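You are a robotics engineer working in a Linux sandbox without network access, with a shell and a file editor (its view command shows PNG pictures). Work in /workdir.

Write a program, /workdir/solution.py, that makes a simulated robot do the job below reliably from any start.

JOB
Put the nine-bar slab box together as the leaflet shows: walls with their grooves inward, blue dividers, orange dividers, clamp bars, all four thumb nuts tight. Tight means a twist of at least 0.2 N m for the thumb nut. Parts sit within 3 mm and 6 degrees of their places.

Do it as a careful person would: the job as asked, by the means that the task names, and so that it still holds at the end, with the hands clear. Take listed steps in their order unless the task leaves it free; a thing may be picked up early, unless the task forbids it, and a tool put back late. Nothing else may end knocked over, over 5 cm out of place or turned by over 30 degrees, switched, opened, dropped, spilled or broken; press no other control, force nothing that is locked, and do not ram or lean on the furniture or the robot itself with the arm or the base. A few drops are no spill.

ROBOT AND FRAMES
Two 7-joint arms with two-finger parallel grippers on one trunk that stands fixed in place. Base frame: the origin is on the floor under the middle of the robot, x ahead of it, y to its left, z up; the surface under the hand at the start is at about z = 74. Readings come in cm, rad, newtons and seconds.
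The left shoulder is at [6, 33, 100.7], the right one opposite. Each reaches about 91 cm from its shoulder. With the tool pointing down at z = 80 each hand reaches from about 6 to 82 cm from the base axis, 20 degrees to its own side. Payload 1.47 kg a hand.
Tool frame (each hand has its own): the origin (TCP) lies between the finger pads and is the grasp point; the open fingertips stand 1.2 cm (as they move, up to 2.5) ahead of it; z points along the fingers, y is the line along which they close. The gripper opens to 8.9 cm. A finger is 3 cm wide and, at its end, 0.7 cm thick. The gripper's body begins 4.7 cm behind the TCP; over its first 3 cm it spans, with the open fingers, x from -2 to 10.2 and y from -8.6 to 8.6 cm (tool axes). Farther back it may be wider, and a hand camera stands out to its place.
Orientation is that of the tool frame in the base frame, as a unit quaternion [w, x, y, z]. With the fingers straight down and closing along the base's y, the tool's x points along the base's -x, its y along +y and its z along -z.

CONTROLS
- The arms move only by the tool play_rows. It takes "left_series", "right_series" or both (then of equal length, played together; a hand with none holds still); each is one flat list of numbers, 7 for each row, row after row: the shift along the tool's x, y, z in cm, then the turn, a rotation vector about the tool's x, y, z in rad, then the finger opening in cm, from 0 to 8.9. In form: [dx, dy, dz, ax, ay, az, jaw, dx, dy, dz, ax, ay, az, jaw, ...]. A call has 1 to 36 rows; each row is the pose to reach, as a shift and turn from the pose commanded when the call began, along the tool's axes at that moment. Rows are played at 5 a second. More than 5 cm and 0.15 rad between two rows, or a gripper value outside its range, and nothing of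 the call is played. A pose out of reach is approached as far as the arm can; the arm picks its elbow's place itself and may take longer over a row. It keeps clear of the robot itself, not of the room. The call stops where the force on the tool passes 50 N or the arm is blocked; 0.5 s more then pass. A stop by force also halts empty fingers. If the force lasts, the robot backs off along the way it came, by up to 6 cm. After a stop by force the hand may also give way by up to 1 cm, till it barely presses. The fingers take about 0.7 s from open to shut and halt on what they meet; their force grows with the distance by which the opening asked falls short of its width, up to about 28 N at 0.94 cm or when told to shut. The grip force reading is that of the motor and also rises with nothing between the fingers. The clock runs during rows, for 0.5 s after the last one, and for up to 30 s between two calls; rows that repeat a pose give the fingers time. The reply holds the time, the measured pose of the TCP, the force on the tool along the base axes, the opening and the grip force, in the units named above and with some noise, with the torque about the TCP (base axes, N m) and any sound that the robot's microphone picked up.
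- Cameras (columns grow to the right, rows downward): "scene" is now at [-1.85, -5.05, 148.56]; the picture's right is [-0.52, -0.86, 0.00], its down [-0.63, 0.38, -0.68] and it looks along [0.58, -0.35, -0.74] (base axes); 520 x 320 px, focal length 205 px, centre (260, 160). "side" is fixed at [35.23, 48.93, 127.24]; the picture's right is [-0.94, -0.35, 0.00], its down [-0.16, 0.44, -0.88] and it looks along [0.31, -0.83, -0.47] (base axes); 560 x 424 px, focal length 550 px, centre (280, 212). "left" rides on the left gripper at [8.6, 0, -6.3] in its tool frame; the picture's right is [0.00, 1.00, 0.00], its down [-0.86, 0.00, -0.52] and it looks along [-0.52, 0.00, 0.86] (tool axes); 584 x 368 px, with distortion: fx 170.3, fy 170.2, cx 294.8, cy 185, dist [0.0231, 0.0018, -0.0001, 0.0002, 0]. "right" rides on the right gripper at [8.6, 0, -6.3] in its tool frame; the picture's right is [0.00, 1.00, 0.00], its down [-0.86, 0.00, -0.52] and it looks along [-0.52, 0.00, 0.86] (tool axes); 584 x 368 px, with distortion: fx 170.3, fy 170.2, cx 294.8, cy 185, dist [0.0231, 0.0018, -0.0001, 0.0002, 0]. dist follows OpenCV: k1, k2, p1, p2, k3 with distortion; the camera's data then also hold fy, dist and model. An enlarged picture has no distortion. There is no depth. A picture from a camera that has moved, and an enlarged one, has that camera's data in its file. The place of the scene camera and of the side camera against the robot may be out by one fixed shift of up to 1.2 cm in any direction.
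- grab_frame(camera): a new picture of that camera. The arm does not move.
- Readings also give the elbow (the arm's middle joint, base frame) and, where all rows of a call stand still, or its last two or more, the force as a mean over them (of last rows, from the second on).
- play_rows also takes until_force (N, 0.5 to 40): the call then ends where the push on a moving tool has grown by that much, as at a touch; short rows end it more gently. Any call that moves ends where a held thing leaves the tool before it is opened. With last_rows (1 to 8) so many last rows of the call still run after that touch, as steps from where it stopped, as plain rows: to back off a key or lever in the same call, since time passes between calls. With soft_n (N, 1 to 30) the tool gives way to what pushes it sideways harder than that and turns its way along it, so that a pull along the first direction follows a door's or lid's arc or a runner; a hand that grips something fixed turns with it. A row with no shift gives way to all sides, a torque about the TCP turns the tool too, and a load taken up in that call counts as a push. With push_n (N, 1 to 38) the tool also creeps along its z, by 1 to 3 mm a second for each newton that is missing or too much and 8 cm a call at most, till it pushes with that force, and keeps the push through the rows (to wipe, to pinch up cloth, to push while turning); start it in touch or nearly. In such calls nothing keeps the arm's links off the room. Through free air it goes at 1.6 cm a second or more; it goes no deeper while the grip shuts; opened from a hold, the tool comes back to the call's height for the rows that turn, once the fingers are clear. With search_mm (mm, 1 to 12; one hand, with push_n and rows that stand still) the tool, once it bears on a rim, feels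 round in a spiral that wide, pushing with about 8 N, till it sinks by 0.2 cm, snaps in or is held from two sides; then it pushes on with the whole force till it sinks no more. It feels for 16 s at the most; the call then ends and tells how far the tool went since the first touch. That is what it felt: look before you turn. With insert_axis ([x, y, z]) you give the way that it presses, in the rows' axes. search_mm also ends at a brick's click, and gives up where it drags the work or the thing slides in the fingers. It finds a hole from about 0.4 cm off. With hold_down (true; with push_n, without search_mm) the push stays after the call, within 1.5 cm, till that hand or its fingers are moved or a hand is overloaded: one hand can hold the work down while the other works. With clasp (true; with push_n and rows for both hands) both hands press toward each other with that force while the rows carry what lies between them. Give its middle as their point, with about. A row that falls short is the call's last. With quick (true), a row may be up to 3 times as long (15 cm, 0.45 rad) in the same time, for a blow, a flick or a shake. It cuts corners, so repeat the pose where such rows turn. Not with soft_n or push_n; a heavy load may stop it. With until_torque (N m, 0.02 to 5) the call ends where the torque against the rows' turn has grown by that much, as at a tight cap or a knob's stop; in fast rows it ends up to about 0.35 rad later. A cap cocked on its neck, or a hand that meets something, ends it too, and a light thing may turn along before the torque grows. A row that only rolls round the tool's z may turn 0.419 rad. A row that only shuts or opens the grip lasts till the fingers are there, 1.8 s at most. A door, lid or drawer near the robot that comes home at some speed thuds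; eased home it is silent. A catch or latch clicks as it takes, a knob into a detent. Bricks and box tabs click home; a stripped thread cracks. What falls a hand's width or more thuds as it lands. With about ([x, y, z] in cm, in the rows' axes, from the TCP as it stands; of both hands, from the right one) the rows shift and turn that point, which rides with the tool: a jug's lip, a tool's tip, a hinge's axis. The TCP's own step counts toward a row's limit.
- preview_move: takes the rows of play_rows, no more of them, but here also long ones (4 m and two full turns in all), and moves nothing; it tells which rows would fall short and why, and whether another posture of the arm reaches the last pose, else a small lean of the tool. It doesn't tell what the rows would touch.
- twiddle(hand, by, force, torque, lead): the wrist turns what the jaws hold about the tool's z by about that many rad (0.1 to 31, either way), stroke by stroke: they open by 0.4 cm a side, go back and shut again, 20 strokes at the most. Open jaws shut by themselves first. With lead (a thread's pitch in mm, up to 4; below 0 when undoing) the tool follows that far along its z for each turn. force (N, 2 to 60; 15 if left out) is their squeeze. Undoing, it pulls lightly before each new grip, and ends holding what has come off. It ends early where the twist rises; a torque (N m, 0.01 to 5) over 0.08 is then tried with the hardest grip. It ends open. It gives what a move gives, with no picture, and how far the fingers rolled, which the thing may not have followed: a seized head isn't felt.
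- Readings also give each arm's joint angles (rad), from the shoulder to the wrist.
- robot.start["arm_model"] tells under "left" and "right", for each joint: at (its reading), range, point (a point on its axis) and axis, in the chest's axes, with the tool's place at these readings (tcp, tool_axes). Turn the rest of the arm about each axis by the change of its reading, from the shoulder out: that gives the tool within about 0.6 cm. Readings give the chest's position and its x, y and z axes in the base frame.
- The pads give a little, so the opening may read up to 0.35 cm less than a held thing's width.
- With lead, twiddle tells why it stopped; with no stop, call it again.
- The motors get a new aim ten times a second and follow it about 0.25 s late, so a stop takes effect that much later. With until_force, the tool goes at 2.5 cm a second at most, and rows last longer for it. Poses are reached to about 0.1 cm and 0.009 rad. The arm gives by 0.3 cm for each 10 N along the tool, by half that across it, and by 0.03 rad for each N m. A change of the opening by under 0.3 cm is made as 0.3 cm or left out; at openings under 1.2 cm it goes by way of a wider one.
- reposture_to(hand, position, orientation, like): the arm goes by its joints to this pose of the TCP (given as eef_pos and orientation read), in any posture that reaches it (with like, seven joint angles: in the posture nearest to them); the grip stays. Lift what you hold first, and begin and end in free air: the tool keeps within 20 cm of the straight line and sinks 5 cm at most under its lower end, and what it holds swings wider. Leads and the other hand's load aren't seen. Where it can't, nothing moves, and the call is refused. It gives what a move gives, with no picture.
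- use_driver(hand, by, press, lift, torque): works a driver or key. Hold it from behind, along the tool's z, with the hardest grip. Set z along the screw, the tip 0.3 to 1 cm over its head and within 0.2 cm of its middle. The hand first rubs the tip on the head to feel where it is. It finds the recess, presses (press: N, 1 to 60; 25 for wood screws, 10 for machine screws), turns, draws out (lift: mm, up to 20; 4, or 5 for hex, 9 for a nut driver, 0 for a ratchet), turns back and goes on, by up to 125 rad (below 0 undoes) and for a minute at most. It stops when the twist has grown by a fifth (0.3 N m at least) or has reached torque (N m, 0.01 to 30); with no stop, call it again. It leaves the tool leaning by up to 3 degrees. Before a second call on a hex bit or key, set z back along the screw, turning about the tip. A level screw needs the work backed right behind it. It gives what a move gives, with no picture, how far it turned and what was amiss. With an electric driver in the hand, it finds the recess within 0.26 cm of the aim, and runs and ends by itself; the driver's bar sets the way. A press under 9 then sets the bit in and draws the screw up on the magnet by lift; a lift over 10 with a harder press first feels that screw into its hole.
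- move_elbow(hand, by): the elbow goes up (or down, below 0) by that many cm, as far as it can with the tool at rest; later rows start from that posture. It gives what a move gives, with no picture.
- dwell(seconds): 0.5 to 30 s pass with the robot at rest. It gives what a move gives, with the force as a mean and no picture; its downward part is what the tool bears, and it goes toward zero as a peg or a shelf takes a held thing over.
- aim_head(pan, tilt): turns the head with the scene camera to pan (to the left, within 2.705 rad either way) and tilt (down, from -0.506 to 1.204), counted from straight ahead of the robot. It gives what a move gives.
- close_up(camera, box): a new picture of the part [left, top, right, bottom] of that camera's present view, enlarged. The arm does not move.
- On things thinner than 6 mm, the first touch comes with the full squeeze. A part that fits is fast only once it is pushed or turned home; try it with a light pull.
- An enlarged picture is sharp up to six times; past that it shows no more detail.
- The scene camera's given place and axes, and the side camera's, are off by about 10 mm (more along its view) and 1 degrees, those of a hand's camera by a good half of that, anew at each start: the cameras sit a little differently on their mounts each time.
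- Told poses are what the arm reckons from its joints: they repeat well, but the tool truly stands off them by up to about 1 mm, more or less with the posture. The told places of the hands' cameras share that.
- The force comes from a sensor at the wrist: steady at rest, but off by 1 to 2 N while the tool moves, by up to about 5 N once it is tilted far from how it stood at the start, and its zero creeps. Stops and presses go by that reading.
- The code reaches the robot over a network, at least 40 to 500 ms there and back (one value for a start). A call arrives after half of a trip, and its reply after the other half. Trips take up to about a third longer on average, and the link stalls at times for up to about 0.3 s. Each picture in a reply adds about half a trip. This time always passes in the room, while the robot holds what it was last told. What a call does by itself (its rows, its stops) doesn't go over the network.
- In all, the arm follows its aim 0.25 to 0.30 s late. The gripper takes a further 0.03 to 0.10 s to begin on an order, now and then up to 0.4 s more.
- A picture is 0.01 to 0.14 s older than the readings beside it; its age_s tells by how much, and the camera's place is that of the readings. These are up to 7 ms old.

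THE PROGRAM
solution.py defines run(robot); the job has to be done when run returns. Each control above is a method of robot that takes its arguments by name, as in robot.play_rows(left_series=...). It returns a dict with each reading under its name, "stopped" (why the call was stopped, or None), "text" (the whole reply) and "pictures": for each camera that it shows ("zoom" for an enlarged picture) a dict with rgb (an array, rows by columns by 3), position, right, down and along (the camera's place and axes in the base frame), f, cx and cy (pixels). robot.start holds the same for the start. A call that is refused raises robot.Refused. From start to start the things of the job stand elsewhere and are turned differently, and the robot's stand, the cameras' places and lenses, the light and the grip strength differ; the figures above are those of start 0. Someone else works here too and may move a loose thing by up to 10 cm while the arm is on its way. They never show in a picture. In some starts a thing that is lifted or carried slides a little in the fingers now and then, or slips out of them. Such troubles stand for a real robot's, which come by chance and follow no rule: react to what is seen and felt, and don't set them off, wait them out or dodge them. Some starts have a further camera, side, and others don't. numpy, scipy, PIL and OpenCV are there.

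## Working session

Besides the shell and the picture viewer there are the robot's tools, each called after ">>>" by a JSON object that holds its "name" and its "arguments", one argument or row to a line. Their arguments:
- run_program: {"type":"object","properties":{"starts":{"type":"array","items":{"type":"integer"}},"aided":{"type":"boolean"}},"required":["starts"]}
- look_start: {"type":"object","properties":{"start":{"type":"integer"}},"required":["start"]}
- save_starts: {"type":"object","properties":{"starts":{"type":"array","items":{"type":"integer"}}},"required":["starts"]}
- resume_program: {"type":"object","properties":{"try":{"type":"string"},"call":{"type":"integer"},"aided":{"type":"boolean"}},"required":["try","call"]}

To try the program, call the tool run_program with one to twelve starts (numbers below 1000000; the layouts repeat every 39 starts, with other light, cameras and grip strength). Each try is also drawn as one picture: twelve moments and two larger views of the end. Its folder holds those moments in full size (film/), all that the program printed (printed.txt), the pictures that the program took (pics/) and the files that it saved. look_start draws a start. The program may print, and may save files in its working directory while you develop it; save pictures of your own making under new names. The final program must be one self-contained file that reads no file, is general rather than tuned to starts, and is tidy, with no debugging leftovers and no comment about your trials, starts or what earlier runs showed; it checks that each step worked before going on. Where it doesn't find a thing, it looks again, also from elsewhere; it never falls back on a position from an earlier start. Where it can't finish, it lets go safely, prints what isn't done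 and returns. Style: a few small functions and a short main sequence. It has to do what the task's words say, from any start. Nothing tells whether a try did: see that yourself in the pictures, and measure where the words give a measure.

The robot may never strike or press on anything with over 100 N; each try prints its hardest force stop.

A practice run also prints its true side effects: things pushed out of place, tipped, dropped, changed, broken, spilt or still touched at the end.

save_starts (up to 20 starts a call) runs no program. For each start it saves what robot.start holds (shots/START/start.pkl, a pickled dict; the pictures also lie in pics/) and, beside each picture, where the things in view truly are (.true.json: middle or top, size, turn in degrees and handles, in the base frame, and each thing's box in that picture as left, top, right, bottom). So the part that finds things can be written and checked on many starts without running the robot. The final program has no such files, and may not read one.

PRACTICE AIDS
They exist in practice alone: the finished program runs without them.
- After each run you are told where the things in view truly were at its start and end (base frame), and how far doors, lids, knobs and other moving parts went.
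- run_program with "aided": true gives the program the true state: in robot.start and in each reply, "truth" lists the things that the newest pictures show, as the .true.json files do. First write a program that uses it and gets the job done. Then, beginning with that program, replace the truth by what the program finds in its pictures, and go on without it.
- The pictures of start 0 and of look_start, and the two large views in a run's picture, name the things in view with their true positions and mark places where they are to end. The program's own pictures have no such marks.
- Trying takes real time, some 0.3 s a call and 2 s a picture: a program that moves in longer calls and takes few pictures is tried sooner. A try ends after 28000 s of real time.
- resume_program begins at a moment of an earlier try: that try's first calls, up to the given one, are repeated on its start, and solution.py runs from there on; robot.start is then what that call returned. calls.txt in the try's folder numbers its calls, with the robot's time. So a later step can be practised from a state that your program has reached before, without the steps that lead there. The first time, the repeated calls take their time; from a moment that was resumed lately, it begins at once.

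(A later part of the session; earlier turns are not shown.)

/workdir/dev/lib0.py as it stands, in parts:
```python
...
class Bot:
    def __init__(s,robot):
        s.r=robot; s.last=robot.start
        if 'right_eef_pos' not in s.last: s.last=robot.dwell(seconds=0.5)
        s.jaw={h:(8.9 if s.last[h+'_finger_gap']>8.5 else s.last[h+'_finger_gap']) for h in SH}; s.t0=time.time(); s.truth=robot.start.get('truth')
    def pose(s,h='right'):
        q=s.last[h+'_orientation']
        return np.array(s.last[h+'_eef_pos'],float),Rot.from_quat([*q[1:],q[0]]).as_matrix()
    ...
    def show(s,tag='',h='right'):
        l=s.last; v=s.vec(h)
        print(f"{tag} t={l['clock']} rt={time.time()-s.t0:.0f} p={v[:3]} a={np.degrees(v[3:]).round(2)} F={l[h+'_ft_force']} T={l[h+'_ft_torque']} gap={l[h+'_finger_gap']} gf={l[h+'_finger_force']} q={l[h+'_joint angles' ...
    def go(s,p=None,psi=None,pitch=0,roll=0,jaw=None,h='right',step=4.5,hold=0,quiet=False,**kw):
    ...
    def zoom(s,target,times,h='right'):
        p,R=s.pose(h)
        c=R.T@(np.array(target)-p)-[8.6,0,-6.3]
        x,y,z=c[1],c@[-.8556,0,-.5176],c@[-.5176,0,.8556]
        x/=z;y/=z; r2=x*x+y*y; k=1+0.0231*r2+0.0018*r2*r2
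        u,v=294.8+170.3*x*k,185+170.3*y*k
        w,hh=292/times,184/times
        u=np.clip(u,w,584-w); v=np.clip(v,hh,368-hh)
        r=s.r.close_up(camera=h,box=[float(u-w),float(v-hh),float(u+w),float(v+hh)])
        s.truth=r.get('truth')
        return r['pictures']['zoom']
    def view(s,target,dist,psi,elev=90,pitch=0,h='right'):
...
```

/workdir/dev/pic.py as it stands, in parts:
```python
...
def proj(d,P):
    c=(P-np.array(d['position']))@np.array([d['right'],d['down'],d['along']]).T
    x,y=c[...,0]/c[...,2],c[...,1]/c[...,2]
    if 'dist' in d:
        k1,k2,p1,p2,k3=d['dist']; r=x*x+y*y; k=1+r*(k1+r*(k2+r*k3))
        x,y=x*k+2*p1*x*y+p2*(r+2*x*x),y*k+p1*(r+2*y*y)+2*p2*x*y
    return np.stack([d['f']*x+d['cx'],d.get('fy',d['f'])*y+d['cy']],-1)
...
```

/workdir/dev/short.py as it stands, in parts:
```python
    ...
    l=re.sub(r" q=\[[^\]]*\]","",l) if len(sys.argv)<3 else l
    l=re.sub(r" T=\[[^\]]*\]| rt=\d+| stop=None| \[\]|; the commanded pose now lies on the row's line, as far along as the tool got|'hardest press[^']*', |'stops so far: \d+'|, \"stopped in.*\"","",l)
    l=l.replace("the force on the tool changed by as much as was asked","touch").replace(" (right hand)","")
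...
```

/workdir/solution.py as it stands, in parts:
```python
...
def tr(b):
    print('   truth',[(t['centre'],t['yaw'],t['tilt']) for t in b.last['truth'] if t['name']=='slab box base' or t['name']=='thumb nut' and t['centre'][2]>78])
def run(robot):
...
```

```bash
cd /workdir; f=$(ls -d runs/007*)/printed.txt; sed -E 's/ q=\[[^]]*\]//; s/ +/ /g; s/stop=None \[\]//; s/ rt=[0-9]+//; s/; the commanded.*//' $f | cut -c1-230 | awk 'NR<10 || NR>33'
```

```text
start t=90.4 p=[ 62.84 -38.97 84.44] a=[-0. -0. 0.] F=[-0.6, 0.2, 2.4] T=[0.14, 0.06, 0.04] gap=2.55 gf=27.4 
roll t=92.6 p=[ 62.83 -38.95 84.36] a=[-143.28 -0. 0. ] F=[0.1, 0.2, 3.3] T=[0.04, 0.04, 0.02] gap=2.52 gf=28.0 
 truth [([71.3, -28.4, 78.1], -90.0, 0), ([62.8, -39.0, 82.4], -125.0, 0)]
grip t=93.8 p=[ 62.84 -38.97 84.27] a=[-143.28 -0. 0. ] F=[0.3, 0.1, 0.4] T=[-0.01, 0.05, 0.01] gap=3.55 gf=0.2 
roll t=97.3 p=[ 62.87 -38.96 84.27] a=[143.38 -0.22 0.29] F=[0.4, 0.2, 0.2] T=[-0.03, 0.06, 0.01] gap=3.55 gf=0.0 
 truth [([71.3, -28.4, 78.1], -90.0, 0), ([62.8, -39.0, 82.4], -125.0, 0)]
shut t=99.5 p=[ 62.88 -38.97 84.23] a=[143.17 -0.18 0.18] F=[1.7, 1.4, 2.3] T=[0.01, 0.03, 0.02] gap=2.6 gf=28.2 
roll t=102.9 p=[ 62.81 -38.97 84.08] a=[-143.38 -0.04 -0.11] F=[2.6, 2.3, 0.5] T=[0.03, -0.07, 0.03] gap=2.6 gf=27.6 
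 truth [([71.3, -28.4, 78.1], -90.0, 0), ([62.8, -39.0, 82.3], -52.0, 0)]
grip t=146.1 p=[ 62.83 -39.04 83.83] a=[-143.28 0.25 0.04] F=[0.4, -0.2, 0.2] T=[0.02, 0.07, 0.01] gap=3.55 gf=0.0 
roll t=149.7 p=[ 62.82 -39.07 83.87] a=[143.17 0.04 0.25] F=[0.4, 0.0, 0.2] T=[0.0, 0.05, 0.0] gap=3.55 gf=0.0 
 truth [([71.3, -28.5, 78.1], -90.0, 0), ([62.7, -39.0, 82.0], -117.0, 0)]
shut t=151.4 p=[ 62.81 -39.03 83.79] a=[143.02 0.04 0.25] F=[0.1, -0.7, 1.3] T=[-0.05, 0.06, -0.02] gap=2.55 gf=27.8 
roll t=155.6 p=[ 62.77 -39.07 83.68] a=[-143.17 0.33 -0.11] F=[0.8, 0.5, -1.3] T=[-0.03, 0.09, -0.01] gap=2.52 gf=27.9 
 truth [([71.3, -28.5, 78.1], -90.0, 0), ([62.7, -39.0, 81.9], -41.0, 0)]
grip t=157.6 p=[ 62.81 -39.06 83.79] a=[-143.17 0.43 -0.14] F=[0.4, 0.1, 0.3] T=[-0.01, 0.06, 0.01] gap=3.6 gf=0.1 
roll t=161.2 p=[ 62.8 -39.05 83.79] a=[143.27 0.07 0.14] F=[0.3, 0.0, 0.2] T=[0.0, 0.07, 0.02] gap=3.6 gf=0.1 
 truth [([71.3, -28.5, 78.1], -90.0, 0), ([62.8, -39.1, 81.9], -41.0, 0)]
shut t=162.7 p=[ 62.79 -39.07 83.71] a=[143.27 0.04 0.25] F=[-0.2, -1.0, 1.1] T=[-0.04, 0.09, 0.01] gap=2.55 gf=27.7 
roll t=166.4 p=[ 62.78 -39.06 83.58] a=[-143.17 0.18 -0.18] F=[0.0, 0.2, 0.3] T=[-0.02, 0.12, -0.09] gap=2.55 gf=27.7 stop=stopped in row 13 (right hand): the torque grew by the amount asked
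 truth [([71.3, -28.5, 78.1], -90.0, 0), ([62.7, -39.0, 81.8], 33.0, 0)]
grip t=167.6 p=[ 62.78 -39.06 83.6 ] a=[-142.55 0.18 -0.18] F=[0.4, 0.0, 0.3] T=[-0.01, 0.07, 0.01] gap=3.55 gf=0.1 
roll t=169.1 p=[ 62.72 -39.13 83.62] a=[-85.22 -0.16 0.01] F=[0.2, -0.1, 0.2] T=[-0.01, 0.04, 0.0] gap=3.55 gf=0.0 
 truth [([71.3, -28.5, 78.1], -90.0, 0), ([62.7, -39.0, 81.8], 33.0, 0)]
grip t=170.3 p=[ 62.76 -39.07 83.58] a=[-85.38 -0.08 0.08] F=[0.3, 0.0, 0.4] T=[-0.01, 0.08, 0.02] gap=2.6 gf=28.1 
roll t=171.9 p=[ 62.76 -39.07 83.58] a=[-86.51 -0.16 0. ] F=[0.4, 0.1, 0.3] T=[-0.03, 0.07, 0.18] gap=2.6 gf=27.4 
 truth [([71.3, -28.5, 78.1], -90.0, 0), ([62.7, -39.0, 81.8], 32.0, 0)]
[0.41, -0.1, 0.28]
roll t=173.6 p=[ 62.76 -39.06 83.58] a=[-88.3 -0.16 0. ] F=[0.3, 0.1, 0.2] T=[-0.02, 0.06, 0.18] gap=2.6 gf=27.7 
 truth [([71.3, -28.5, 78.1], -90.0, 0), ([62.7, -39.0, 81.8], 32.0, 0)]
[0.41, 0.05, 0.23]
roll t=175.2 p=[ 62.76 -39.06 83.58] a=[-90.32 -0.16 -0. ] F=[0.4, 0.0, 0.1] T=[0.0, 0.07, 0.15] gap=2.6 gf=27.8 
 truth [([71.3, -28.5, 78.1], -90.0, 0), ([62.7, -39.0, 81.8], 32.0, 0)]
[0.39, -0.07, 0.23]
roll t=176.8 p=[ 62.76 -39.06 83.58] a=[-91.94 -0.16 -0. ] F=[0.4, 0.0, 0.3] T=[-0.01, 0.08, 0.15] gap=2.6 gf=27.4 
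 truth [([71.3, -28.5, 78.1], -90.0, 0), ([62.7, -39.0, 81.8], 32.0, 0)]
[0.39, 0.03, 0.32]
roll t=178.4 p=[ 62.76 -39.06 83.58] a=[-93.81 -0.16 -0.01] F=[0.8, 0.0, 0.4] T=[-0.03, 0.12, 0.11] gap=2.55 gf=28.3 
 truth [([71.3, -28.5, 78.1], -90.0, 0), ([62.7, -39.0, 81.8], 32.0, 0)]
[0.56, 0.08, 0.36]
roll t=180.0 p=[ 62.76 -39.06 83.58] a=[-95.51 -0.16 -0.01] F=[0.6, 0.1, 0.4] T=[-0.03, 0.11, 0.11] gap=2.55 gf=28.1 
 truth [([71.3, -28.5, 78.1], -90.0, 0), ([62.7, -39.0, 81.8], 32.0, 0)]
[0.61, 0.02, 0.29]
roll t=181.6 p=[ 62.76 -39.06 83.58] a=[-97.22 -0.16 -0.01] F=[0.7, -0.1, 0.2] T=[-0.02, 0.1, 0.07] gap=2.55 gf=27.4 
 truth [([71.3, -28.5, 78.1], -90.0, 0), ([62.7, -39.0, 81.8], 32.0, 0)]
[0.61, -0.03, 0.27]
roll t=183.2 p=[ 62.76 -39.05 83.58] a=[-98.67 -0.25 0.06] F=[0.5, 0.7, 0.3] T=[-0.04, 0.08, 0.03] gap=2.55 gf=27.4 
 truth [([71.3, -28.5, 78.1], -90.0, 0), ([62.7, -39.0, 81.8], 32.0, 0)]
[0.55, 0.36, 0.35]
roll t=184.8 p=[ 62.77 -39.05 83.58] a=[-100.55 0.34 -0.13] F=[0.3, 0.1, 0.3] T=[-0.03, 0.04, 0.1] gap=2.52 gf=27.5 
 truth [([71.3, -28.5, 78.1], -90.0, 0), ([62.7, -39.0, 81.8], 32.0, 0)]
[0.51, 0.0, 0.25]
roll t=186.5 p=[ 62.77 -39.04 83.58] a=[-102.18 0.18 -0.14] F=[0.6, 0.2, 0.2] T=[-0.05, 0.08, 0.15] gap=2.52 gf=28.0 
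 truth [([71.3, -28.5, 78.1], -90.0, 0), ([62.7, -39.0, 81.8], 32.0, 0)]
[0.62, 0.03, 0.28]
roll t=191.9 p=[ 62.75 -39.08 83.56] a=[-130.71 0.1 -0.05] F=[-0.4, -0.9, 0.7] T=[-0.03, 0.05, 0.2] gap=2.6 gf=28.0 
 truth [([71.3, -28.5, 78.1], -90.0, 0), ([62.7, -39.0, 81.8], 19.0, 0)]
grip t=193.1 p=[ 62.75 -39.07 83.56] a=[-131.33 0.1 -0.05] F=[0.8, 0.1, 0.2] T=[-0.03, 0.12, 0.01] gap=3.55 gf=0.1 
roll t=194.5 p=[ 62.77 -39.04 83.56] a=[-73.74 -0.18 -0.14] F=[0.6, -0.1, 0.3] T=[-0.01, 0.09, 0.0] gap=3.55 gf=0.1 
 truth [([71.3, -28.5, 78.1], -90.0, 0), ([62.7, -39.0, 81.8], 19.0, 0)]
grip t=195.8 p=[ 62.72 -39.07 83.6 ] a=[-73.9 -0.18 -0.14] F=[0.3, 0.1, 0.2] T=[0.0, 0.1, 0.01] gap=2.6 gf=27.8 
roll t=199.4 p=[ 62.71 -39.04 83.59] a=[-88.38 0.08 -0.24] F=[0.8, 0.2, 0.3] T=[0.0, 0.1, -0.1] gap=2.52 gf=27.6 stop=stopped in row 10 (right hand): the torque grew by the amount asked
 truth [([71.3, -28.5, 78.1], -90.0, 0), ([62.7, -39.0, 81.8], 19.0, 0)]
grip t=200.6 p=[ 62.71 -39.04 83.59] a=[-88.38 0.08 -0.24] F=[0.4, 0.1, 0.3] T=[-0.03, 0.06, 0.01] gap=3.6 gf=0.0 
roll t=201.7 p=[ 62.72 -39.04 83.59] a=[-82.62 0.23 -0.26] F=[0.5, 0.1, 0.5] T=[-0.03, 0.08, 0.01] gap=3.6 gf=0.0 
 truth [([71.3, -28.5, 78.1], -90.0, 0), ([62.7, -39.0, 81.8], 18.0, 0)]
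grip t=202.9 p=[ 62.71 -39.04 83.6 ] a=[-82.71 0.23 -0.26] F=[0.6, 0.1, 0.4] T=[-0.03, 0.1, 0.0] gap=2.52 gf=27.9 
roll t=205.6 p=[ 62.71 -39.11 83.55] a=[-89.84 0.16 -0. ] F=[0.3, 0.1, 0.6] T=[-0.03, 0.07, -0.01] gap=2.52 gf=28.2 stop=stopped in row 6 (right hand): the torque grew by the amount asked
 truth [([71.3, -28.5, 78.1], -90.0, 0), ([62.7, -39.0, 81.8], 18.0, 0)]
tw t=217.5 p=[ 62.71 -39.1 83.55] a=[-91.46 0.24 0.08] F=[0.6, -0.1, 0.4] T=[0.01, 0.1, 0.01] gap=3.85 gf=0.0 stop=the twist at the wrist rose to the torque asked for ['fingers rolled: 0.017', 'strokes: 2', 'stopped: the twist at 
 truth [([71.3, -28.5, 78.1], -90.0, 0), ([62.7, -39.0, 81.8], 18.0, 0)]
```

```bash
cd /workdir; cat > dev/base1.py <<'E'
import numpy as np, pickle, time, sys, json
from scipy.spatial.transform import Rotation
np.set_printoptions(precision=2,suppress=True,linewidth=200)
def wrap(a): return (a+np.pi)%(2*np.pi)-np.pi
def frame(x=0,y=0,z=0,yaw=0,pitch=0,roll=0):
    T=np.eye(4); T[:3,:3]=Rotation.from_euler('ZYX',[yaw,pitch,roll]).as_matrix(); T[:3,3]=x,y,z; return T
def tool(x,y,z,yaw,lean=0,roll=0): return frame(x,y,z,yaw,-lean,np.pi+roll)
inv=np.linalg.inv
T0=time.time()
class Arm:
    def __init__(s,robot,hand):
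        s.robot,s.hand=robot,hand; s.reply=robot.start
        s.shoulder=np.array([6,33 if hand=='left' else -33,100.7]); s.aim=s.pose; s.jaw=8.9
    @property
    def pose(s):
        T=np.eye(4); T[:3,3]=s.reply[s.hand+'_eef_pos']; T[:3,:3]=Rotation.from_quat(s.reply[s.hand+'_orientation'],scalar_first=True).as_matrix(); return T
    @property
    def gap(s): return s.reply[s.hand+'_finger_gap']
    def coords(s,T):
        yaw,pitch,roll=Rotation.from_matrix(T[:3,:3]).as_euler('ZYX'); d=T[:3,3]-s.shoulder; az=np.arctan2(d[1],d[0])
        return np.r_[T[:3,3],az+wrap(yaw-az),-pitch,wrap(roll-np.pi)]
    def stretch(s,T):
        d=T[:3,3]-24.7*T[:3,2]-s.shoulder; a=d@T[:3,2]
        return np.hypot(np.linalg.norm(d-a*T[:3,2])-7.6,a)
    def log(s,tag):
        l=s.reply; h=s.hand; v=s.coords(s.pose)
        extra=[x for x in l['text'].split('\n') if not x.startswith(('left_','right_','chest','head','clock','right joints','left joints','stops so','hardest'))]
        print(f"  {tag} t={l['clock']} rt={time.time()-T0:.0f} p={v[:3]} a={np.degrees(v[3:]).round(1)} e={v[:3]-s.aim[:3,3]} F={l[h+'_ft_force']} T={l[h+'_ft_torque']} gap={l[h+'_finger_gap']} gf={l[h+'_finger_force']}",*extra,flush=True)
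    def play(s,rows,**kw):
        s.reply=s.robot.play_rows(**{s.hand+'_series':[float(v) for r in rows for v in r]},**kw); return s.reply['stopped']
    def move(s,*goals,jaw=None,step=4.5,**kw):
        if jaw is not None: s.jaw=jaw
        path=[s.coords(s.aim)]
        for g in goals:
            a,b=path[-1],s.coords(g)
            n=int(max(np.linalg.norm((b-a)[:3])/step,np.linalg.norm((b-a)[3:])/0.14))+1
            path+=list(np.linspace(a,b,n+1)[1:])
        path=[tool(*c) for c in path[1:]]
        for i in range(0,len(path),21):
            part=path[i:i+21]; rel=[inv(s.aim)@T for T in part]
            stop=s.play([[*T[:3,3],*Rotation.from_matrix(T[:3,:3]).as_rotvec(),s.jaw] for T in rel],**kw)
            if stop or 'out of reach' in s.reply['text']:
                if stop and "row's line" in stop:
                    d=part[-1][:3,3]-s.aim[:3,3]; d/=np.linalg.norm(d); s.aim=s.aim.copy(); s.aim[:3,3]+=d*(d@(s.pose-s.aim)[:3,3])
                else: s.aim=s.pose
                s.log('move'); return stop or 'reach'
            s.aim=part[-1]
        s.log('move')
    def grip(s,jaw):
        s.jaw=jaw; s.play([[0]*6+[jaw]]); s.log('grip'); return s.gap
    def elbow(s):
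        d=s.pose[:2,3]-s.shoulder[:2]; e=np.array(s.reply[s.hand+'_elbow'][:2])-s.shoulder[:2]
        off=(d[0]*e[1]-d[1]*e[0])/np.linalg.norm(d)
        if abs(off)>7: s.reply=s.robot.move_elbow(hand=s.hand,by=10); s.aim=s.pose; s.log(f'elbow {off:.1f}')
def up(T,z): T=T.copy(); T[2,3]=z; return T
def run(robot):
    R=Arm(robot,'right'); L=Arm(robot,'left'); rec=[]; rad=np.radians
    def snap(tag,box=None):
        r=robot.grab_frame(camera='right') if box is None else robot.close_up(camera='right',box=box)
        p=list(r['pictures'].values())[0]
        rec.append(dict(tag=tag,tool=R.pose.tolist(),truth=r['truth'],position=list(map(float,p['position'])),gap=R.gap)); json.dump(rec,open('rec.json','w'))
        return r['truth']
    def near(T,name,p):
        c=[t for t in T if t['name']==name]
        return min(c,key=lambda t:np.linalg.norm(np.array(t['centre'][:len(p)])-p)) if c else None
    def say(tag,t): print(tag,t and (t['name'],t['centre'],t['yaw'],t['tilt']),flush=True)
    L.move(tool(35,50,108,rad(120)),jaw=0) if L.pose[1,3]>33 else L.move(tool(35,50,108,rad(-90)),jaw=0)
    R.move(tool(58,-33,104,rad(-90)),jaw=0); R.reply=robot.move_elbow(hand='right',by=10); R.aim=R.pose
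    things=[]
    for x,y,psi in ((45,-45,-90),(66,-45,-90),(66,-22,-90),(45,-15,90),(66,-12,90),(66,-35,90)):
        R.move(tool(x,y,102,rad(psi))); R.elbow()
        for t in snap('survey'):
            if not any(o['name']==t['name'] and np.linalg.norm(np.subtract(o['centre'],t['centre']))<1 for o in things): things.append(t); say('seen',t)
    base=near(things,'slab box base',[70,-28]); bx,by=base['centre'][:2]
    for psi in (135,45,-45,-135):
        R.move(tool(bx-5,by,92,rad(psi))); snap('calib')
    goal=np.array([63.5,by])
    done=[]
    def fetch(t,psi0=None):
        name=t['name']
        for k in range(3):
            x,y,z=t['centre']
            if t['tilt']>20 and not (t['tilt']>160 and name in('thumb nut','clamp bar')): say('FALLEN',t); return None
            psi=rad(t['yaw']) if name!='thumb nut' else (np.arctan2(y+33,x-6) if np.hypot(x-6,y+33)>69 else rad(90))
            if abs(psi)>rad(90): psi=wrap(psi+np.pi)
            zz=z+{'thumb nut':2.05,'clamp bar':2.15}.get(name,1.7); op={'thumb nut':4.2,'clamp bar':3.8,'long wall':2.8,'short wall':2.8}.get(name,2.0)
            lean=0
            while R.stretch(tool(x,y,88,psi,lean))>63.3 and lean<0.6: lean+=0.02
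            if lean>0.05 and name=='thumb nut': say('FAR',t); return None
            G=tool(x,y,zz,psi,lean)
            R.move(up(R.aim,88),up(G,88),up(G,zz+6),jaw=op); R.elbow()
            t2=near(snap('pre '+name),name,t['centre'])
            if t2 is None or np.linalg.norm(np.subtract(t2['centre'],t['centre']))>0.3:
                say('MOVED',t); R.move(up(G,100)@frame(-8)); t=near([u for u in snap('again') if u['centre'][2]<77.4],name,t['centre']); say('  to',t); continue
            R.move(G,step=1,until_force=8); snap('at '+name); R.grip(0); snap('held '+name)
            stop=R.move(up(G,88),step=2)
            t2=near(snap('lifted '+name),name,R.pose[:3,3]); say('lifted',t2)
            if R.gap<0.15 or stop:
                print('LOST'); R.move(up(G,96)@frame(-8),jaw=op); t=near(snap('lost'),name,t['centre']); say('  now',t); continue
            return t,psi,lean,zz-z
    def carry(t,x,y,z,psi,depth,op,after=None):
        name=t['name']
        for k in range(3):
            print('== carry',name,t['centre'],'->',np.array([x,y,z]))
            f=fetch(t)
            if f is None: return False
            t,psi0,lean,dz=f
            G=tool(x,y,z+dz,psi,lean)
            stop=R.move(up(G,88),up(G,z+dz+depth+0.8)); R.elbow()
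            h=near(snap('hover '+name),name,R.pose[:3,3]); say('hover',h)
            if stop or R.gap<0.15:
                print('LOST'); p=R.pose[:3,3]; R.move(up(R.aim,96),jaw=op); t=near(snap('lost'),name,p); say('  now',t); continue
            snap('hoverzoom '+name,[149,20,441,204] if name!='thumb nut' else [222,108,368,200])
            e=np.array([x,y,z+depth+.8])-h['centre']+R.pose[:3,3]-R.aim[:3,3]
            if np.linalg.norm(e)>0.2: print('SLID',e); G[:3,3]+=e; R.move(up(G,G[2,3]+depth+.8))
            R.move(up(G,G[2,3]-0.15),step=0.5,until_force=8)
            t=near(snap('down '+name),name,R.pose[:3,3]); say('down',t)
            if t['centre'][2]>z+0.3 or t['tilt']>3: print('JAM')
            if after: after(G)
            R.grip(op); R.move(up(R.aim,88)); t=near(snap('after '+name),name,R.pose[:2,3]); say('after',t); return t
    loose=[t for t in things if t['name'] in('clamp bar','thumb nut')]
    def pts(t):
        n=11.7 if t['name']=='clamp bar' else 0; a=rad(t['yaw']); return np.array(t['centre'][:2])+np.linspace(-n,n,13)[:,None]*[np.cos(a),np.sin(a)]
    for i,t in enumerate(loose):
        P=pts(t)
        if np.any((P[:,0]>goal[0]-9.6-4)&(P[:,0]<bx)&(abs(P[:,1]-by)<15)):
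            O=np.vstack([pts(o) for o in loose if o is not t]); best=None
            for x in range(31,48):
                for y in range(-62,-4):
                    Q=pts(dict(t,centre=[x,y],yaw=90)); d=np.linalg.norm(Q[:,None]-O,axis=2).min()
                    c=np.hypot(x-t['centre'][0],y-t['centre'][1])+20*max(0,6-d)
                    if best is None or c<best[0]: best=(c,x,y)
            a=wrap(rad(t['yaw'])*2)/2
            loose[i]=carry(t,best[1],best[2],t['centre'][2],rad(90)*(1 if a>0 or t['name']=='thumb nut' else -1),0.5,4) or t
    def B():
        nonlocal base
        R.move(up(R.aim,90),tool(base['centre'][0]-4,base['centre'][1],92,R.coords(R.aim)[3]))
        base=near(snap('base'),'slab box base',[70,-28]); say('base',base); return frame(*base['centre'][:2],0,rad(base['yaw']%180))
    def drag(G):
        R.move(tool(goal[0]-7.8,goal[1],G[2,3],rad(90)),step=0.7)
    for name,sy,u,v,a,op in (('long wall',1,0,7.8,0,2.6),('long wall',-1,0,-7.8,0,2.6),('short wall',-1,-9.9,0,-90,2.6),('short wall',1,9.9,0,-90,2.6),
                         ('blue divider',1,0,2.45,0,1.6),('blue divider',-1,0,-2.45,0,1.6),('orange divider',-1,-3.15,0,-90,1.6),('orange divider',1,3.15,0,-90,1.6)):
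        T=B()@frame(u,v,0,rad(a))
        carry(near(things,name,[69,by+25*sy]),T[0,3],T[1,3],77.7 if 'wall' in name else 77.65,np.arctan2(T[1,0],T[0,0]),5,op,drag if (name,sy)==('long wall',1) else None)
    for t,v in zip([t for t in loose if t['name']=='clamp bar'],(-8.5,8.5)):
        T=B()@frame(0,v); carry(t,T[0,3],T[1,3],80.7,np.arctan2(T[1,0],T[0,0]),2,3.6)
    for t,(u,v) in zip([t for t in loose if t['name']=='thumb nut'],((10.6,-8.5),(-10.6,-8.5),(10.6,8.5),(-10.6,8.5))):
        T=B()@frame(u,v); carry(t,T[0,3],T[1,3],82.4,rad(90),0.4,3.8,lambda G:R.move(R.aim@frame(yaw=1.5)))
    B()
    for t in snap('end'): say('end',t)
E
cp dev/base1.py solution.py; df -h /workdir | tail -1
```

```text
/dev/vda        252G  1.6G   80G   2% /
```

>>> {"name": "run_program", "arguments": {
  "starts": [0,2,3,4,5,6,8,9,10,11,12,25],
  "aided": true
}}

```text
start 0: the program ran to its end; ended at 447 s after 315 calls; force stops 0; side effects: none; picture: runs/008_start0/film.png
truly, at the start (base frame, cm): slab box base middle [71.4, -28.4, 78.1], turned -90.0 degrees; long wall middle [68.9, -11.7, 77.1], turned 0.0 degrees; long wall middle [68.9, -45.1, 77.1], turned -180.0 degrees; short wall middle [68.9, -7.4, 77.1], turned 0.0 degrees; short wall middle [68.9, -49.4, 77.1], turned -180.0 degrees; blue divider middle [68.9, -3.4, 77.1], turned 0.0 degrees; blue divider middle [68.9, -53.4, 77.1], turned -180.0 degrees; orange divider middle [68.9, 0.1, 77.1], turned 0.0 degrees; orange divider middle [68.9, -56.9, 77.1], turned -180.0 degrees; clamp bar middle [55.3, -26.1, 74.5], turned 71.0 degrees; clamp bar middle [39.1, -16.6, 74.5], turned 91.0 degrees; thumb nut middle [46.1, -37.8, 74.6], turned 155.0 degrees; thumb nut middle [86.6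, 3.0, 74.6], turned -80.0 degrees; thumb nut middle [54.2, -61.1, 74.6], turned 164.0 degrees; thumb nut middle [54.6, -55.1, 74.6], turned -68.0 degrees; green soap strip middle [54.9, 9.8, 74.7], turned 0.0 degrees
truly, at the end (base frame, cm): slab box base middle [63.8, -28.4, 78.1], turned -90.0 degrees; long wall middle [56.0, -28.3, 77.7], turned 90.0 degrees; long wall middle [71.6, -28.3, 77.7], turned -90.0 degrees; short wall middle [63.9, -18.4, 77.7], turned 0.0 degrees; short wall middle [63.8, -38.3, 77.7], turned -180.0 degrees; blue divider middle [61.4, -28.4, 77.7], turned 90.0 degrees; blue divider middle [66.2, -28.3, 77.7], turned -90.0 degrees; orange divider middle [63.9, -25.3, 77.7], turned 0.0 degrees; orange divider middle [63.8, -31.5, 77.7], turned -180.0 degrees; clamp bar middle [72.3, -28.3, 80.7], turned 90.0 degrees; clamp bar middle [55.3, -28.3, 80.7], turned -90.0 degrees; thumb nut middle [72.3, -17.8, 82.4], turned 71.0 degrees; thumb nut middle [86.6, 3.0, 74.6], turned -80.0 degrees; thumb nut middle [55.3, -17.8, 82.4], turned 79.0 degrees; thumb nut middle [55.3, -39.0, 82.4], turned -159.0 degrees; slab box leaflet middle [93.1, -27.1, 87.3], turned -89.0 degrees
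t=587 p=[ 54.71 -55.03  76.66] a=[90.  -0.2  0. ] e=[0.11 0.07 0.01] F=[0.2, 0.1, 0.5] T=[-0.04, 0.03, 0.0] gap=4.25 gf=0.1
  grip t=429.9 rt=589 p=[ 54.72 -55.03  76.69] a=[90.  -0.2  0. ] e=[0.12 0.07 0.04] F=[0.6, 0.3, 0.3] T=[-0.06, 0.06, 0.0] gap=2.55 gf=28.1
  move t=432.4 rt=593 p=[ 54.68 -54.98  87.93] a=[90.  -0.2  0. ] e=[ 0.08  0.12 -0.07] F=[0.3, -0.2, -0.3] T=[0.0, 0.04, 0.0] gap=2.55 gf=27.7
lifted ('thumb nut', [54.7, -55.0, 85.9], -68.0, 1)
  move t=434.8 rt=597 p=[ 55.35 -38.87  85.61] a=[90.1 -0.2  0. ] e=[ 0.05  0.13 -0.04] F=[0.4, -0.1, -0.1] T=[-0.01, 0.05, 0.0] gap=2.55 gf=28.0
hover ('thumb nut', [55.3, -38.9, 83.6], -69.0, 1)
  move t=437.4 rt=604 p=[ 55.39 -38.92  84.4 ] a=[90.1 -0.2  0. ] e=[0.09 0.08 0.  ] F=[-0.1, 0.1, 0.7] T=[-0.04, 0.04, 0.02] gap=2.52 gf=27.7 stopped in row 3 (right hand): the force on the tool changed by as much as was asked; the commanded pose now lies on the row's line, as far along as the tool got
down ('thumb nut', [55.3, -39.0, 82.4], -73.0, 0)
  move t=440.9 rt=619 p=[ 55.44 -38.98  84.39] a=[ 3.9 -0.  -0.1] e=[ 0.14  0.02 -0.01] F=[3.2, -1.0, -2.8] T=[-0.03, 0.04, 0.04] gap=2.52 gf=27.9
  grip t=442.5 rt=624 p=[ 55.44 -38.98  84.39] a=[ 3.8 -0.  -0.1] e=[ 0.14  0.02 -0.01] F=[0.4, -0.2, 0.3] T=[0.01, 0.06, 0.01] gap=3.85 gf=0.0
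  move t=443.7 rt=625 p=[ 55.37 -38.93  88.13] a=[ 4.2  0.1 -0.1] e=[0.07 0.07 0.13] F=[0.2, 0.3, 0.5] T=[-0.08, 0.04, 0.01] gap=3.85 gf=0.0
after ('thumb nut', [55.3, -39.0, 82.4], -159.0, 0)
  move t=445.7 rt=627 p=[ 59.88 -28.34  91.98] a=[ 4.2 -0.1 -0.2] e=[ 0.08  0.06 -0.02] F=[0.1, -0.1, 0.4] T=[-0.01, 0.0, 0.01] gap=3.85 gf=0.1
base ('slab box base', [63.8, -28.4, 78.1], -90.0, 0)
end ('slab box base', [63.8, -28.4, 78.1], -90.0, 0)
end ('long wall', [56.0, -28.3, 77.7], 90.0, 0)
end ('long wall', [71.6, -28.3, 77.7], -90.0, 0)
end ('short wall', [63.9, -18.4, 77.7], 0.0, 0)
end ('short wall', [63.8, -38.3, 77.7], -180.0, 0)
end ('blue divider', [61.4, -28.4, 77.7], 90.0, 0)
end ('blue divider', [66.2, -28.3, 77.7], -90.0, 0)
end ('orange divider', [63.9, -25.3, 77.7], 0.0, 0)
end ('orange divider', [63.8, -31.5, 77.7], -180.0, 0)
end ('clamp bar', [72.3, -28.3, 80.7], 90.0, 0)
end ('clamp bar', [55.3, -28.3, 80.7], -90.0, 0)
end ('thumb nut', [72.3, -17.8, 82.4], 71.0, 0)
end ('thumb nut', [86.6, 3.0, 74.6], -80.0, 0)
end ('thumb nut', [55.3, -17.8, 82.4], 79.0, 0)
end ('thumb nut', [55.3, -39.0, 82.4], -159.0, 0)
end ('slab box leaflet', [93.1, -27.1, 87.3], -89.0, 0)

start 2: the program ran to its end; ended at 399 s after 310 calls; force stops 0; side effects: none; picture: runs/008_start2/film.png
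truly, at the start (base frame, cm): slab box base middle [71.5, -36.9, 78.1], turned -91.0 degrees; long wall middle [68.9, -21.7, 77.1], turned 0.0 degrees; long wall middle [68.9, -55.1, 77.1], turned -180.0 degrees; short wall middle [68.9, -17.4, 77.1], turned 0.0 degrees; short wall middle [68.9, -59.4, 77.1], turned -180.0 degrees; blue divider middle [68.9, -13.4, 77.1], turned 0.0 degrees; blue divider middle [68.9, -63.4, 77.1], turned -180.0 degrees; orange divider middle [68.9, -9.9, 77.1], turned 0.0 degrees; orange divider middle [68.9, -66.9, 77.1], turned -180.0 degrees; clamp bar middle [46.7, -43.7, 74.5], turned 1.0 degrees; clamp bar middle [46.3, -28.0, 74.5], turned -125.0 degrees; thumb nut middle [43.1, -50.3, 74.6], turned 174.0 degrees; thumb nut middle [47.4, -8.9, 74.6], turned -155.0 degrees; thumb nut middle [50.4, -52.2, 74.6], turned -152.0 degrees; thumb nut middle [54.9, -60.3, 74.6], turned -128.0 degrees; green soap strip middle [54.9, -0.2, 74.7], turned 0.0 degrees
truly, at the end (base frame, cm): slab box base middle [64.1, -36.8, 78.1], turned -89.0 degrees; long wall middle [56.2, -36.8, 77.7], turned 91.0 degrees; long wall middle [71.9, -36.7, 77.7], turned -90.0 degrees; short wall middle [64.1, -26.9, 77.7], turned 1.0 degrees; short wall middle [64.2, -46.7, 77.7], turned -180.0 degrees; blue divider middle [61.8, -36.7, 77.7], turned 90.0 degrees; blue divider middle [66.6, -36.8, 77.7], turned -90.0 degrees; orange divider middle [64.2, -33.6, 77.7], turned 0.0 degrees; orange divider middle [64.2, -39.9, 77.7], turned -180.0 degrees; clamp bar middle [72.8, -36.8, 81.7], turned 89.0 degrees; clamp bar middle [55.8, -36.9, 81.7], turned -91.0 degrees; thumb nut middle [72.7, -26.2, 83.8], turned 83.0 degrees; thumb nut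 middle [72.7, -47.3, 82.4], turned 118.0 degrees; thumb nut middle [55.7, -26.2, 83.8], turned 121.0 degrees; thumb nut middle [55.7, -47.5, 82.4], turned 144.0 degrees; slab box leaflet middle [93.4, -37.9, 87.3], turned -91.0 degrees
61] a=[89.8  0.2 -0.4] e=[ 0.15  0.04 -0.04] F=[0.0, 0.5, -0.3] T=[-0.06, -0.02, 0.01] gap=4.15 gf=0.0
  grip t=384.9 rt=556 p=[ 55.04 -60.25  76.61] a=[90.   0.2 -0.4] e=[ 0.14  0.05 -0.04] F=[-0.2, 0.1, -0.2] T=[0.0, -0.05, 0.01] gap=2.55 gf=28.1
  move t=387.1 rt=560 p=[ 55.02 -60.28  87.93] a=[90.2  0.2 -0.4] e=[ 0.12  0.02 -0.07] F=[0.0, 0.4, -1.0] T=[-0.04, -0.03, 0.01] gap=2.55 gf=28.0
lifted ('thumb nut', [55.0, -60.3, 86.0], -129.0, 0)
  move t=389.2 rt=564 p=[ 55.71 -47.35  85.71] a=[90.2  0.2 -0.5] e=[0.11 0.05 0.06] F=[-0.1, -0.2, -0.6] T=[0.04, -0.02, 0.01] gap=2.55 gf=28.2
hover ('thumb nut', [55.7, -47.4, 83.7], -129.0, 0)
  move t=391.5 rt=570 p=[ 55.68 -47.45  84.39] a=[90.   0.2 -0.4] e=[ 0.08 -0.05  0.  ] F=[-0.1, 0.2, 0.2] T=[-0.11, 0.01, 0.01] gap=2.55 gf=28.3 stopped in row 3 (right hand): the force on the tool changed by as much as was asked; the commanded pose now lies on the row's line, as far along as the tool got
down ('thumb nut', [55.7, -47.5, 82.4], -130.0, 0)
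  move t=394.7 rt=584 p=[ 55.69 -47.45  84.35] a=[ 3.9  0.5 -0. ] e=[ 0.09 -0.05 -0.04] F=[-1.5, -2.2, -0.2] T=[-0.12, 0.01, 0.04] gap=2.55 gf=27.6
  grip t=395.8 rt=587 p=[ 55.75 -47.34  84.37] a=[ 3.9  0.5 -0. ] e=[ 0.15  0.06 -0.02] F=[-0.4, 0.3, 0.0] T=[-0.03, -0.07, 0.02] gap=3.85 gf=0.1
  move t=396.7 rt=588 p=[ 55.72 -47.4   88.04] a=[ 4.   0.7 -0. ] e=[ 0.12 -0.    0.04] F=[0.1, 0.0, 0.2] T=[0.0, 0.01, 0.01] gap=3.85 gf=0.2
after ('thumb nut', [55.7, -47.5, 82.4], 144.0, 0)
  move t=398.6 rt=590 p=[ 60.23 -36.83  92.05] a=[ 3.9  0.5 -0.1] e=[ 0.13 -0.03  0.05] F=[-0.3, 0.3, -0.3] T=[-0.04, -0.07, 0.01] gap=3.85 gf=0.1
base ('slab box base', [64.1, -36.8, 78.1], -89.0, 0)
end ('slab box base', [64.1, -36.8, 78.1], -89.0, 0)
end ('long wall', [56.2, -36.8, 77.7], 91.0, 0)
end ('long wall', [71.9, -36.7, 77.7], -90.0, 0)
end ('short wall', [64.1, -26.9, 77.7], 1.0, 0)
end ('short wall', [64.2, -46.7, 77.7], -180.0, 0)
end ('blue divider', [61.8, -36.7, 77.7], 90.0, 0)
end ('blue divider', [66.6, -36.8, 77.7], -90.0, 0)
end ('orange divider', [64.2, -33.6, 77.7], 0.0, 0)
end ('orange divider', [64.2, -39.9, 77.7], -180.0, 0)
end ('clamp bar', [72.8, -36.8, 81.7], 89.0, 5)
end ('clamp bar', [55.8, -36.9, 81.7], -91.0, 5)
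end ('thumb nut', [72.7, -26.2, 83.8], 83.0, 5)
end ('thumb nut', [72.7, -47.3, 82.4], 118.0, 0)
end ('thumb nut', [55.7, -26.2, 83.8], 121.0, 5)
end ('thumb nut', [55.7, -47.5, 82.4], 144.0, 0)
end ('slab box leaflet', [93.4, -37.9, 87.3], -91.0, 0)

start 3: the program ran to its end; ended at 350 s after 288 calls; force stops 0; side effects: none; picture: runs/008_start3/film.png
truly, at the start (base frame, cm): slab box base middle [69.2, -34.7, 78.1], turned -100.0 degrees; long wall middle [68.9, -16.7, 77.1], turned 0.0 degrees; long wall middle [68.9, -50.1, 77.1], turned -180.0 degrees; short wall middle [68.9, -12.4, 77.1], turned 0.0 degrees; short wall middle [68.9, -54.4, 77.1], turned -180.0 degrees; blue divider middle [68.9, -8.4, 77.1], turned 0.0 degrees; blue divider middle [68.9, -58.4, 77.1], turned -180.0 degrees; orange divider middle [68.9, -4.9, 77.1], turned 0.0 degrees; orange divider middle [68.9, -61.9, 77.1], turned -180.0 degrees; clamp bar middle [40.8, -25.2, 74.5], turned -79.0 degrees; clamp bar middle [52.5, -39.8, 74.5], turned -89.0 degrees; thumb nut middle [47.0, -1.7, 74.6], turned -152.0 degrees; thumb nut middle [47.7, -13.5, 74.6], turned -148.0 degrees; thumb nut middle [42.5, -46.8, 74.6], turned -22.0 degrees; thumb nut middle [65.2, -69.7, 74.6], turned -3.0 degrees; green soap strip middle [54.9, 4.8, 74.7], turned 0.0 degrees
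truly, at the end (base frame, cm): slab box base middle [63.6, -34.3, 78.1], turned -90.0 degrees; long wall middle [55.7, -34.3, 77.7], turned 90.0 degrees; long wall middle [71.4, -34.2, 77.7], turned -90.0 degrees; short wall middle [63.5, -24.4, 77.7], turned 0.0 degrees; short wall middle [63.6, -44.2, 77.7], turned -180.0 degrees; blue divider middle [61.3, -34.3, 77.7], turned 90.0 degrees; blue divider middle [66.0, -34.2, 77.7], turned -90.0 degrees; orange divider middle [63.7, -31.1, 77.7], turned 1.0 degrees; orange divider middle [63.6, -37.4, 77.7], turned -179.0 degrees; clamp bar middle [72.0, -34.3, 80.7], turned 90.0 degrees; clamp bar middle [55.1, -34.4, 80.7], turned 91.0 degrees; thumb nut middle [72.0, -23.6, 82.4], turned 122.0 degrees; thumb nut middle [76.8, -46.8, 75.3], turned 152.0 degrees; thumb nut middle [55.0, -23.7, 82.4], turned -103.0 degrees; thumb nut middle [65.2, -69.7, 74.6], turned -3.0 degrees; slab box leaflet middle [93.3, -33.6, 87.3], turned -88.0 degrees
=332.3 rt=467 p=[ 42.6  -46.88  82.62] a=[90.2 -0.2  0. ] e=[ 0.1  -0.08 -0.03] F=[-0.2, 0.6, -0.4] T=[-0.11, -0.04, 0.0] gap=4.21 gf=0.1
  move t=335.5 rt=470 p=[ 42.59 -46.85  76.58] a=[90.2 -0.1  0.1] e=[ 0.09 -0.05 -0.07] F=[0.0, 0.5, -0.2] T=[-0.09, 0.01, -0.01] gap=4.21 gf=0.1
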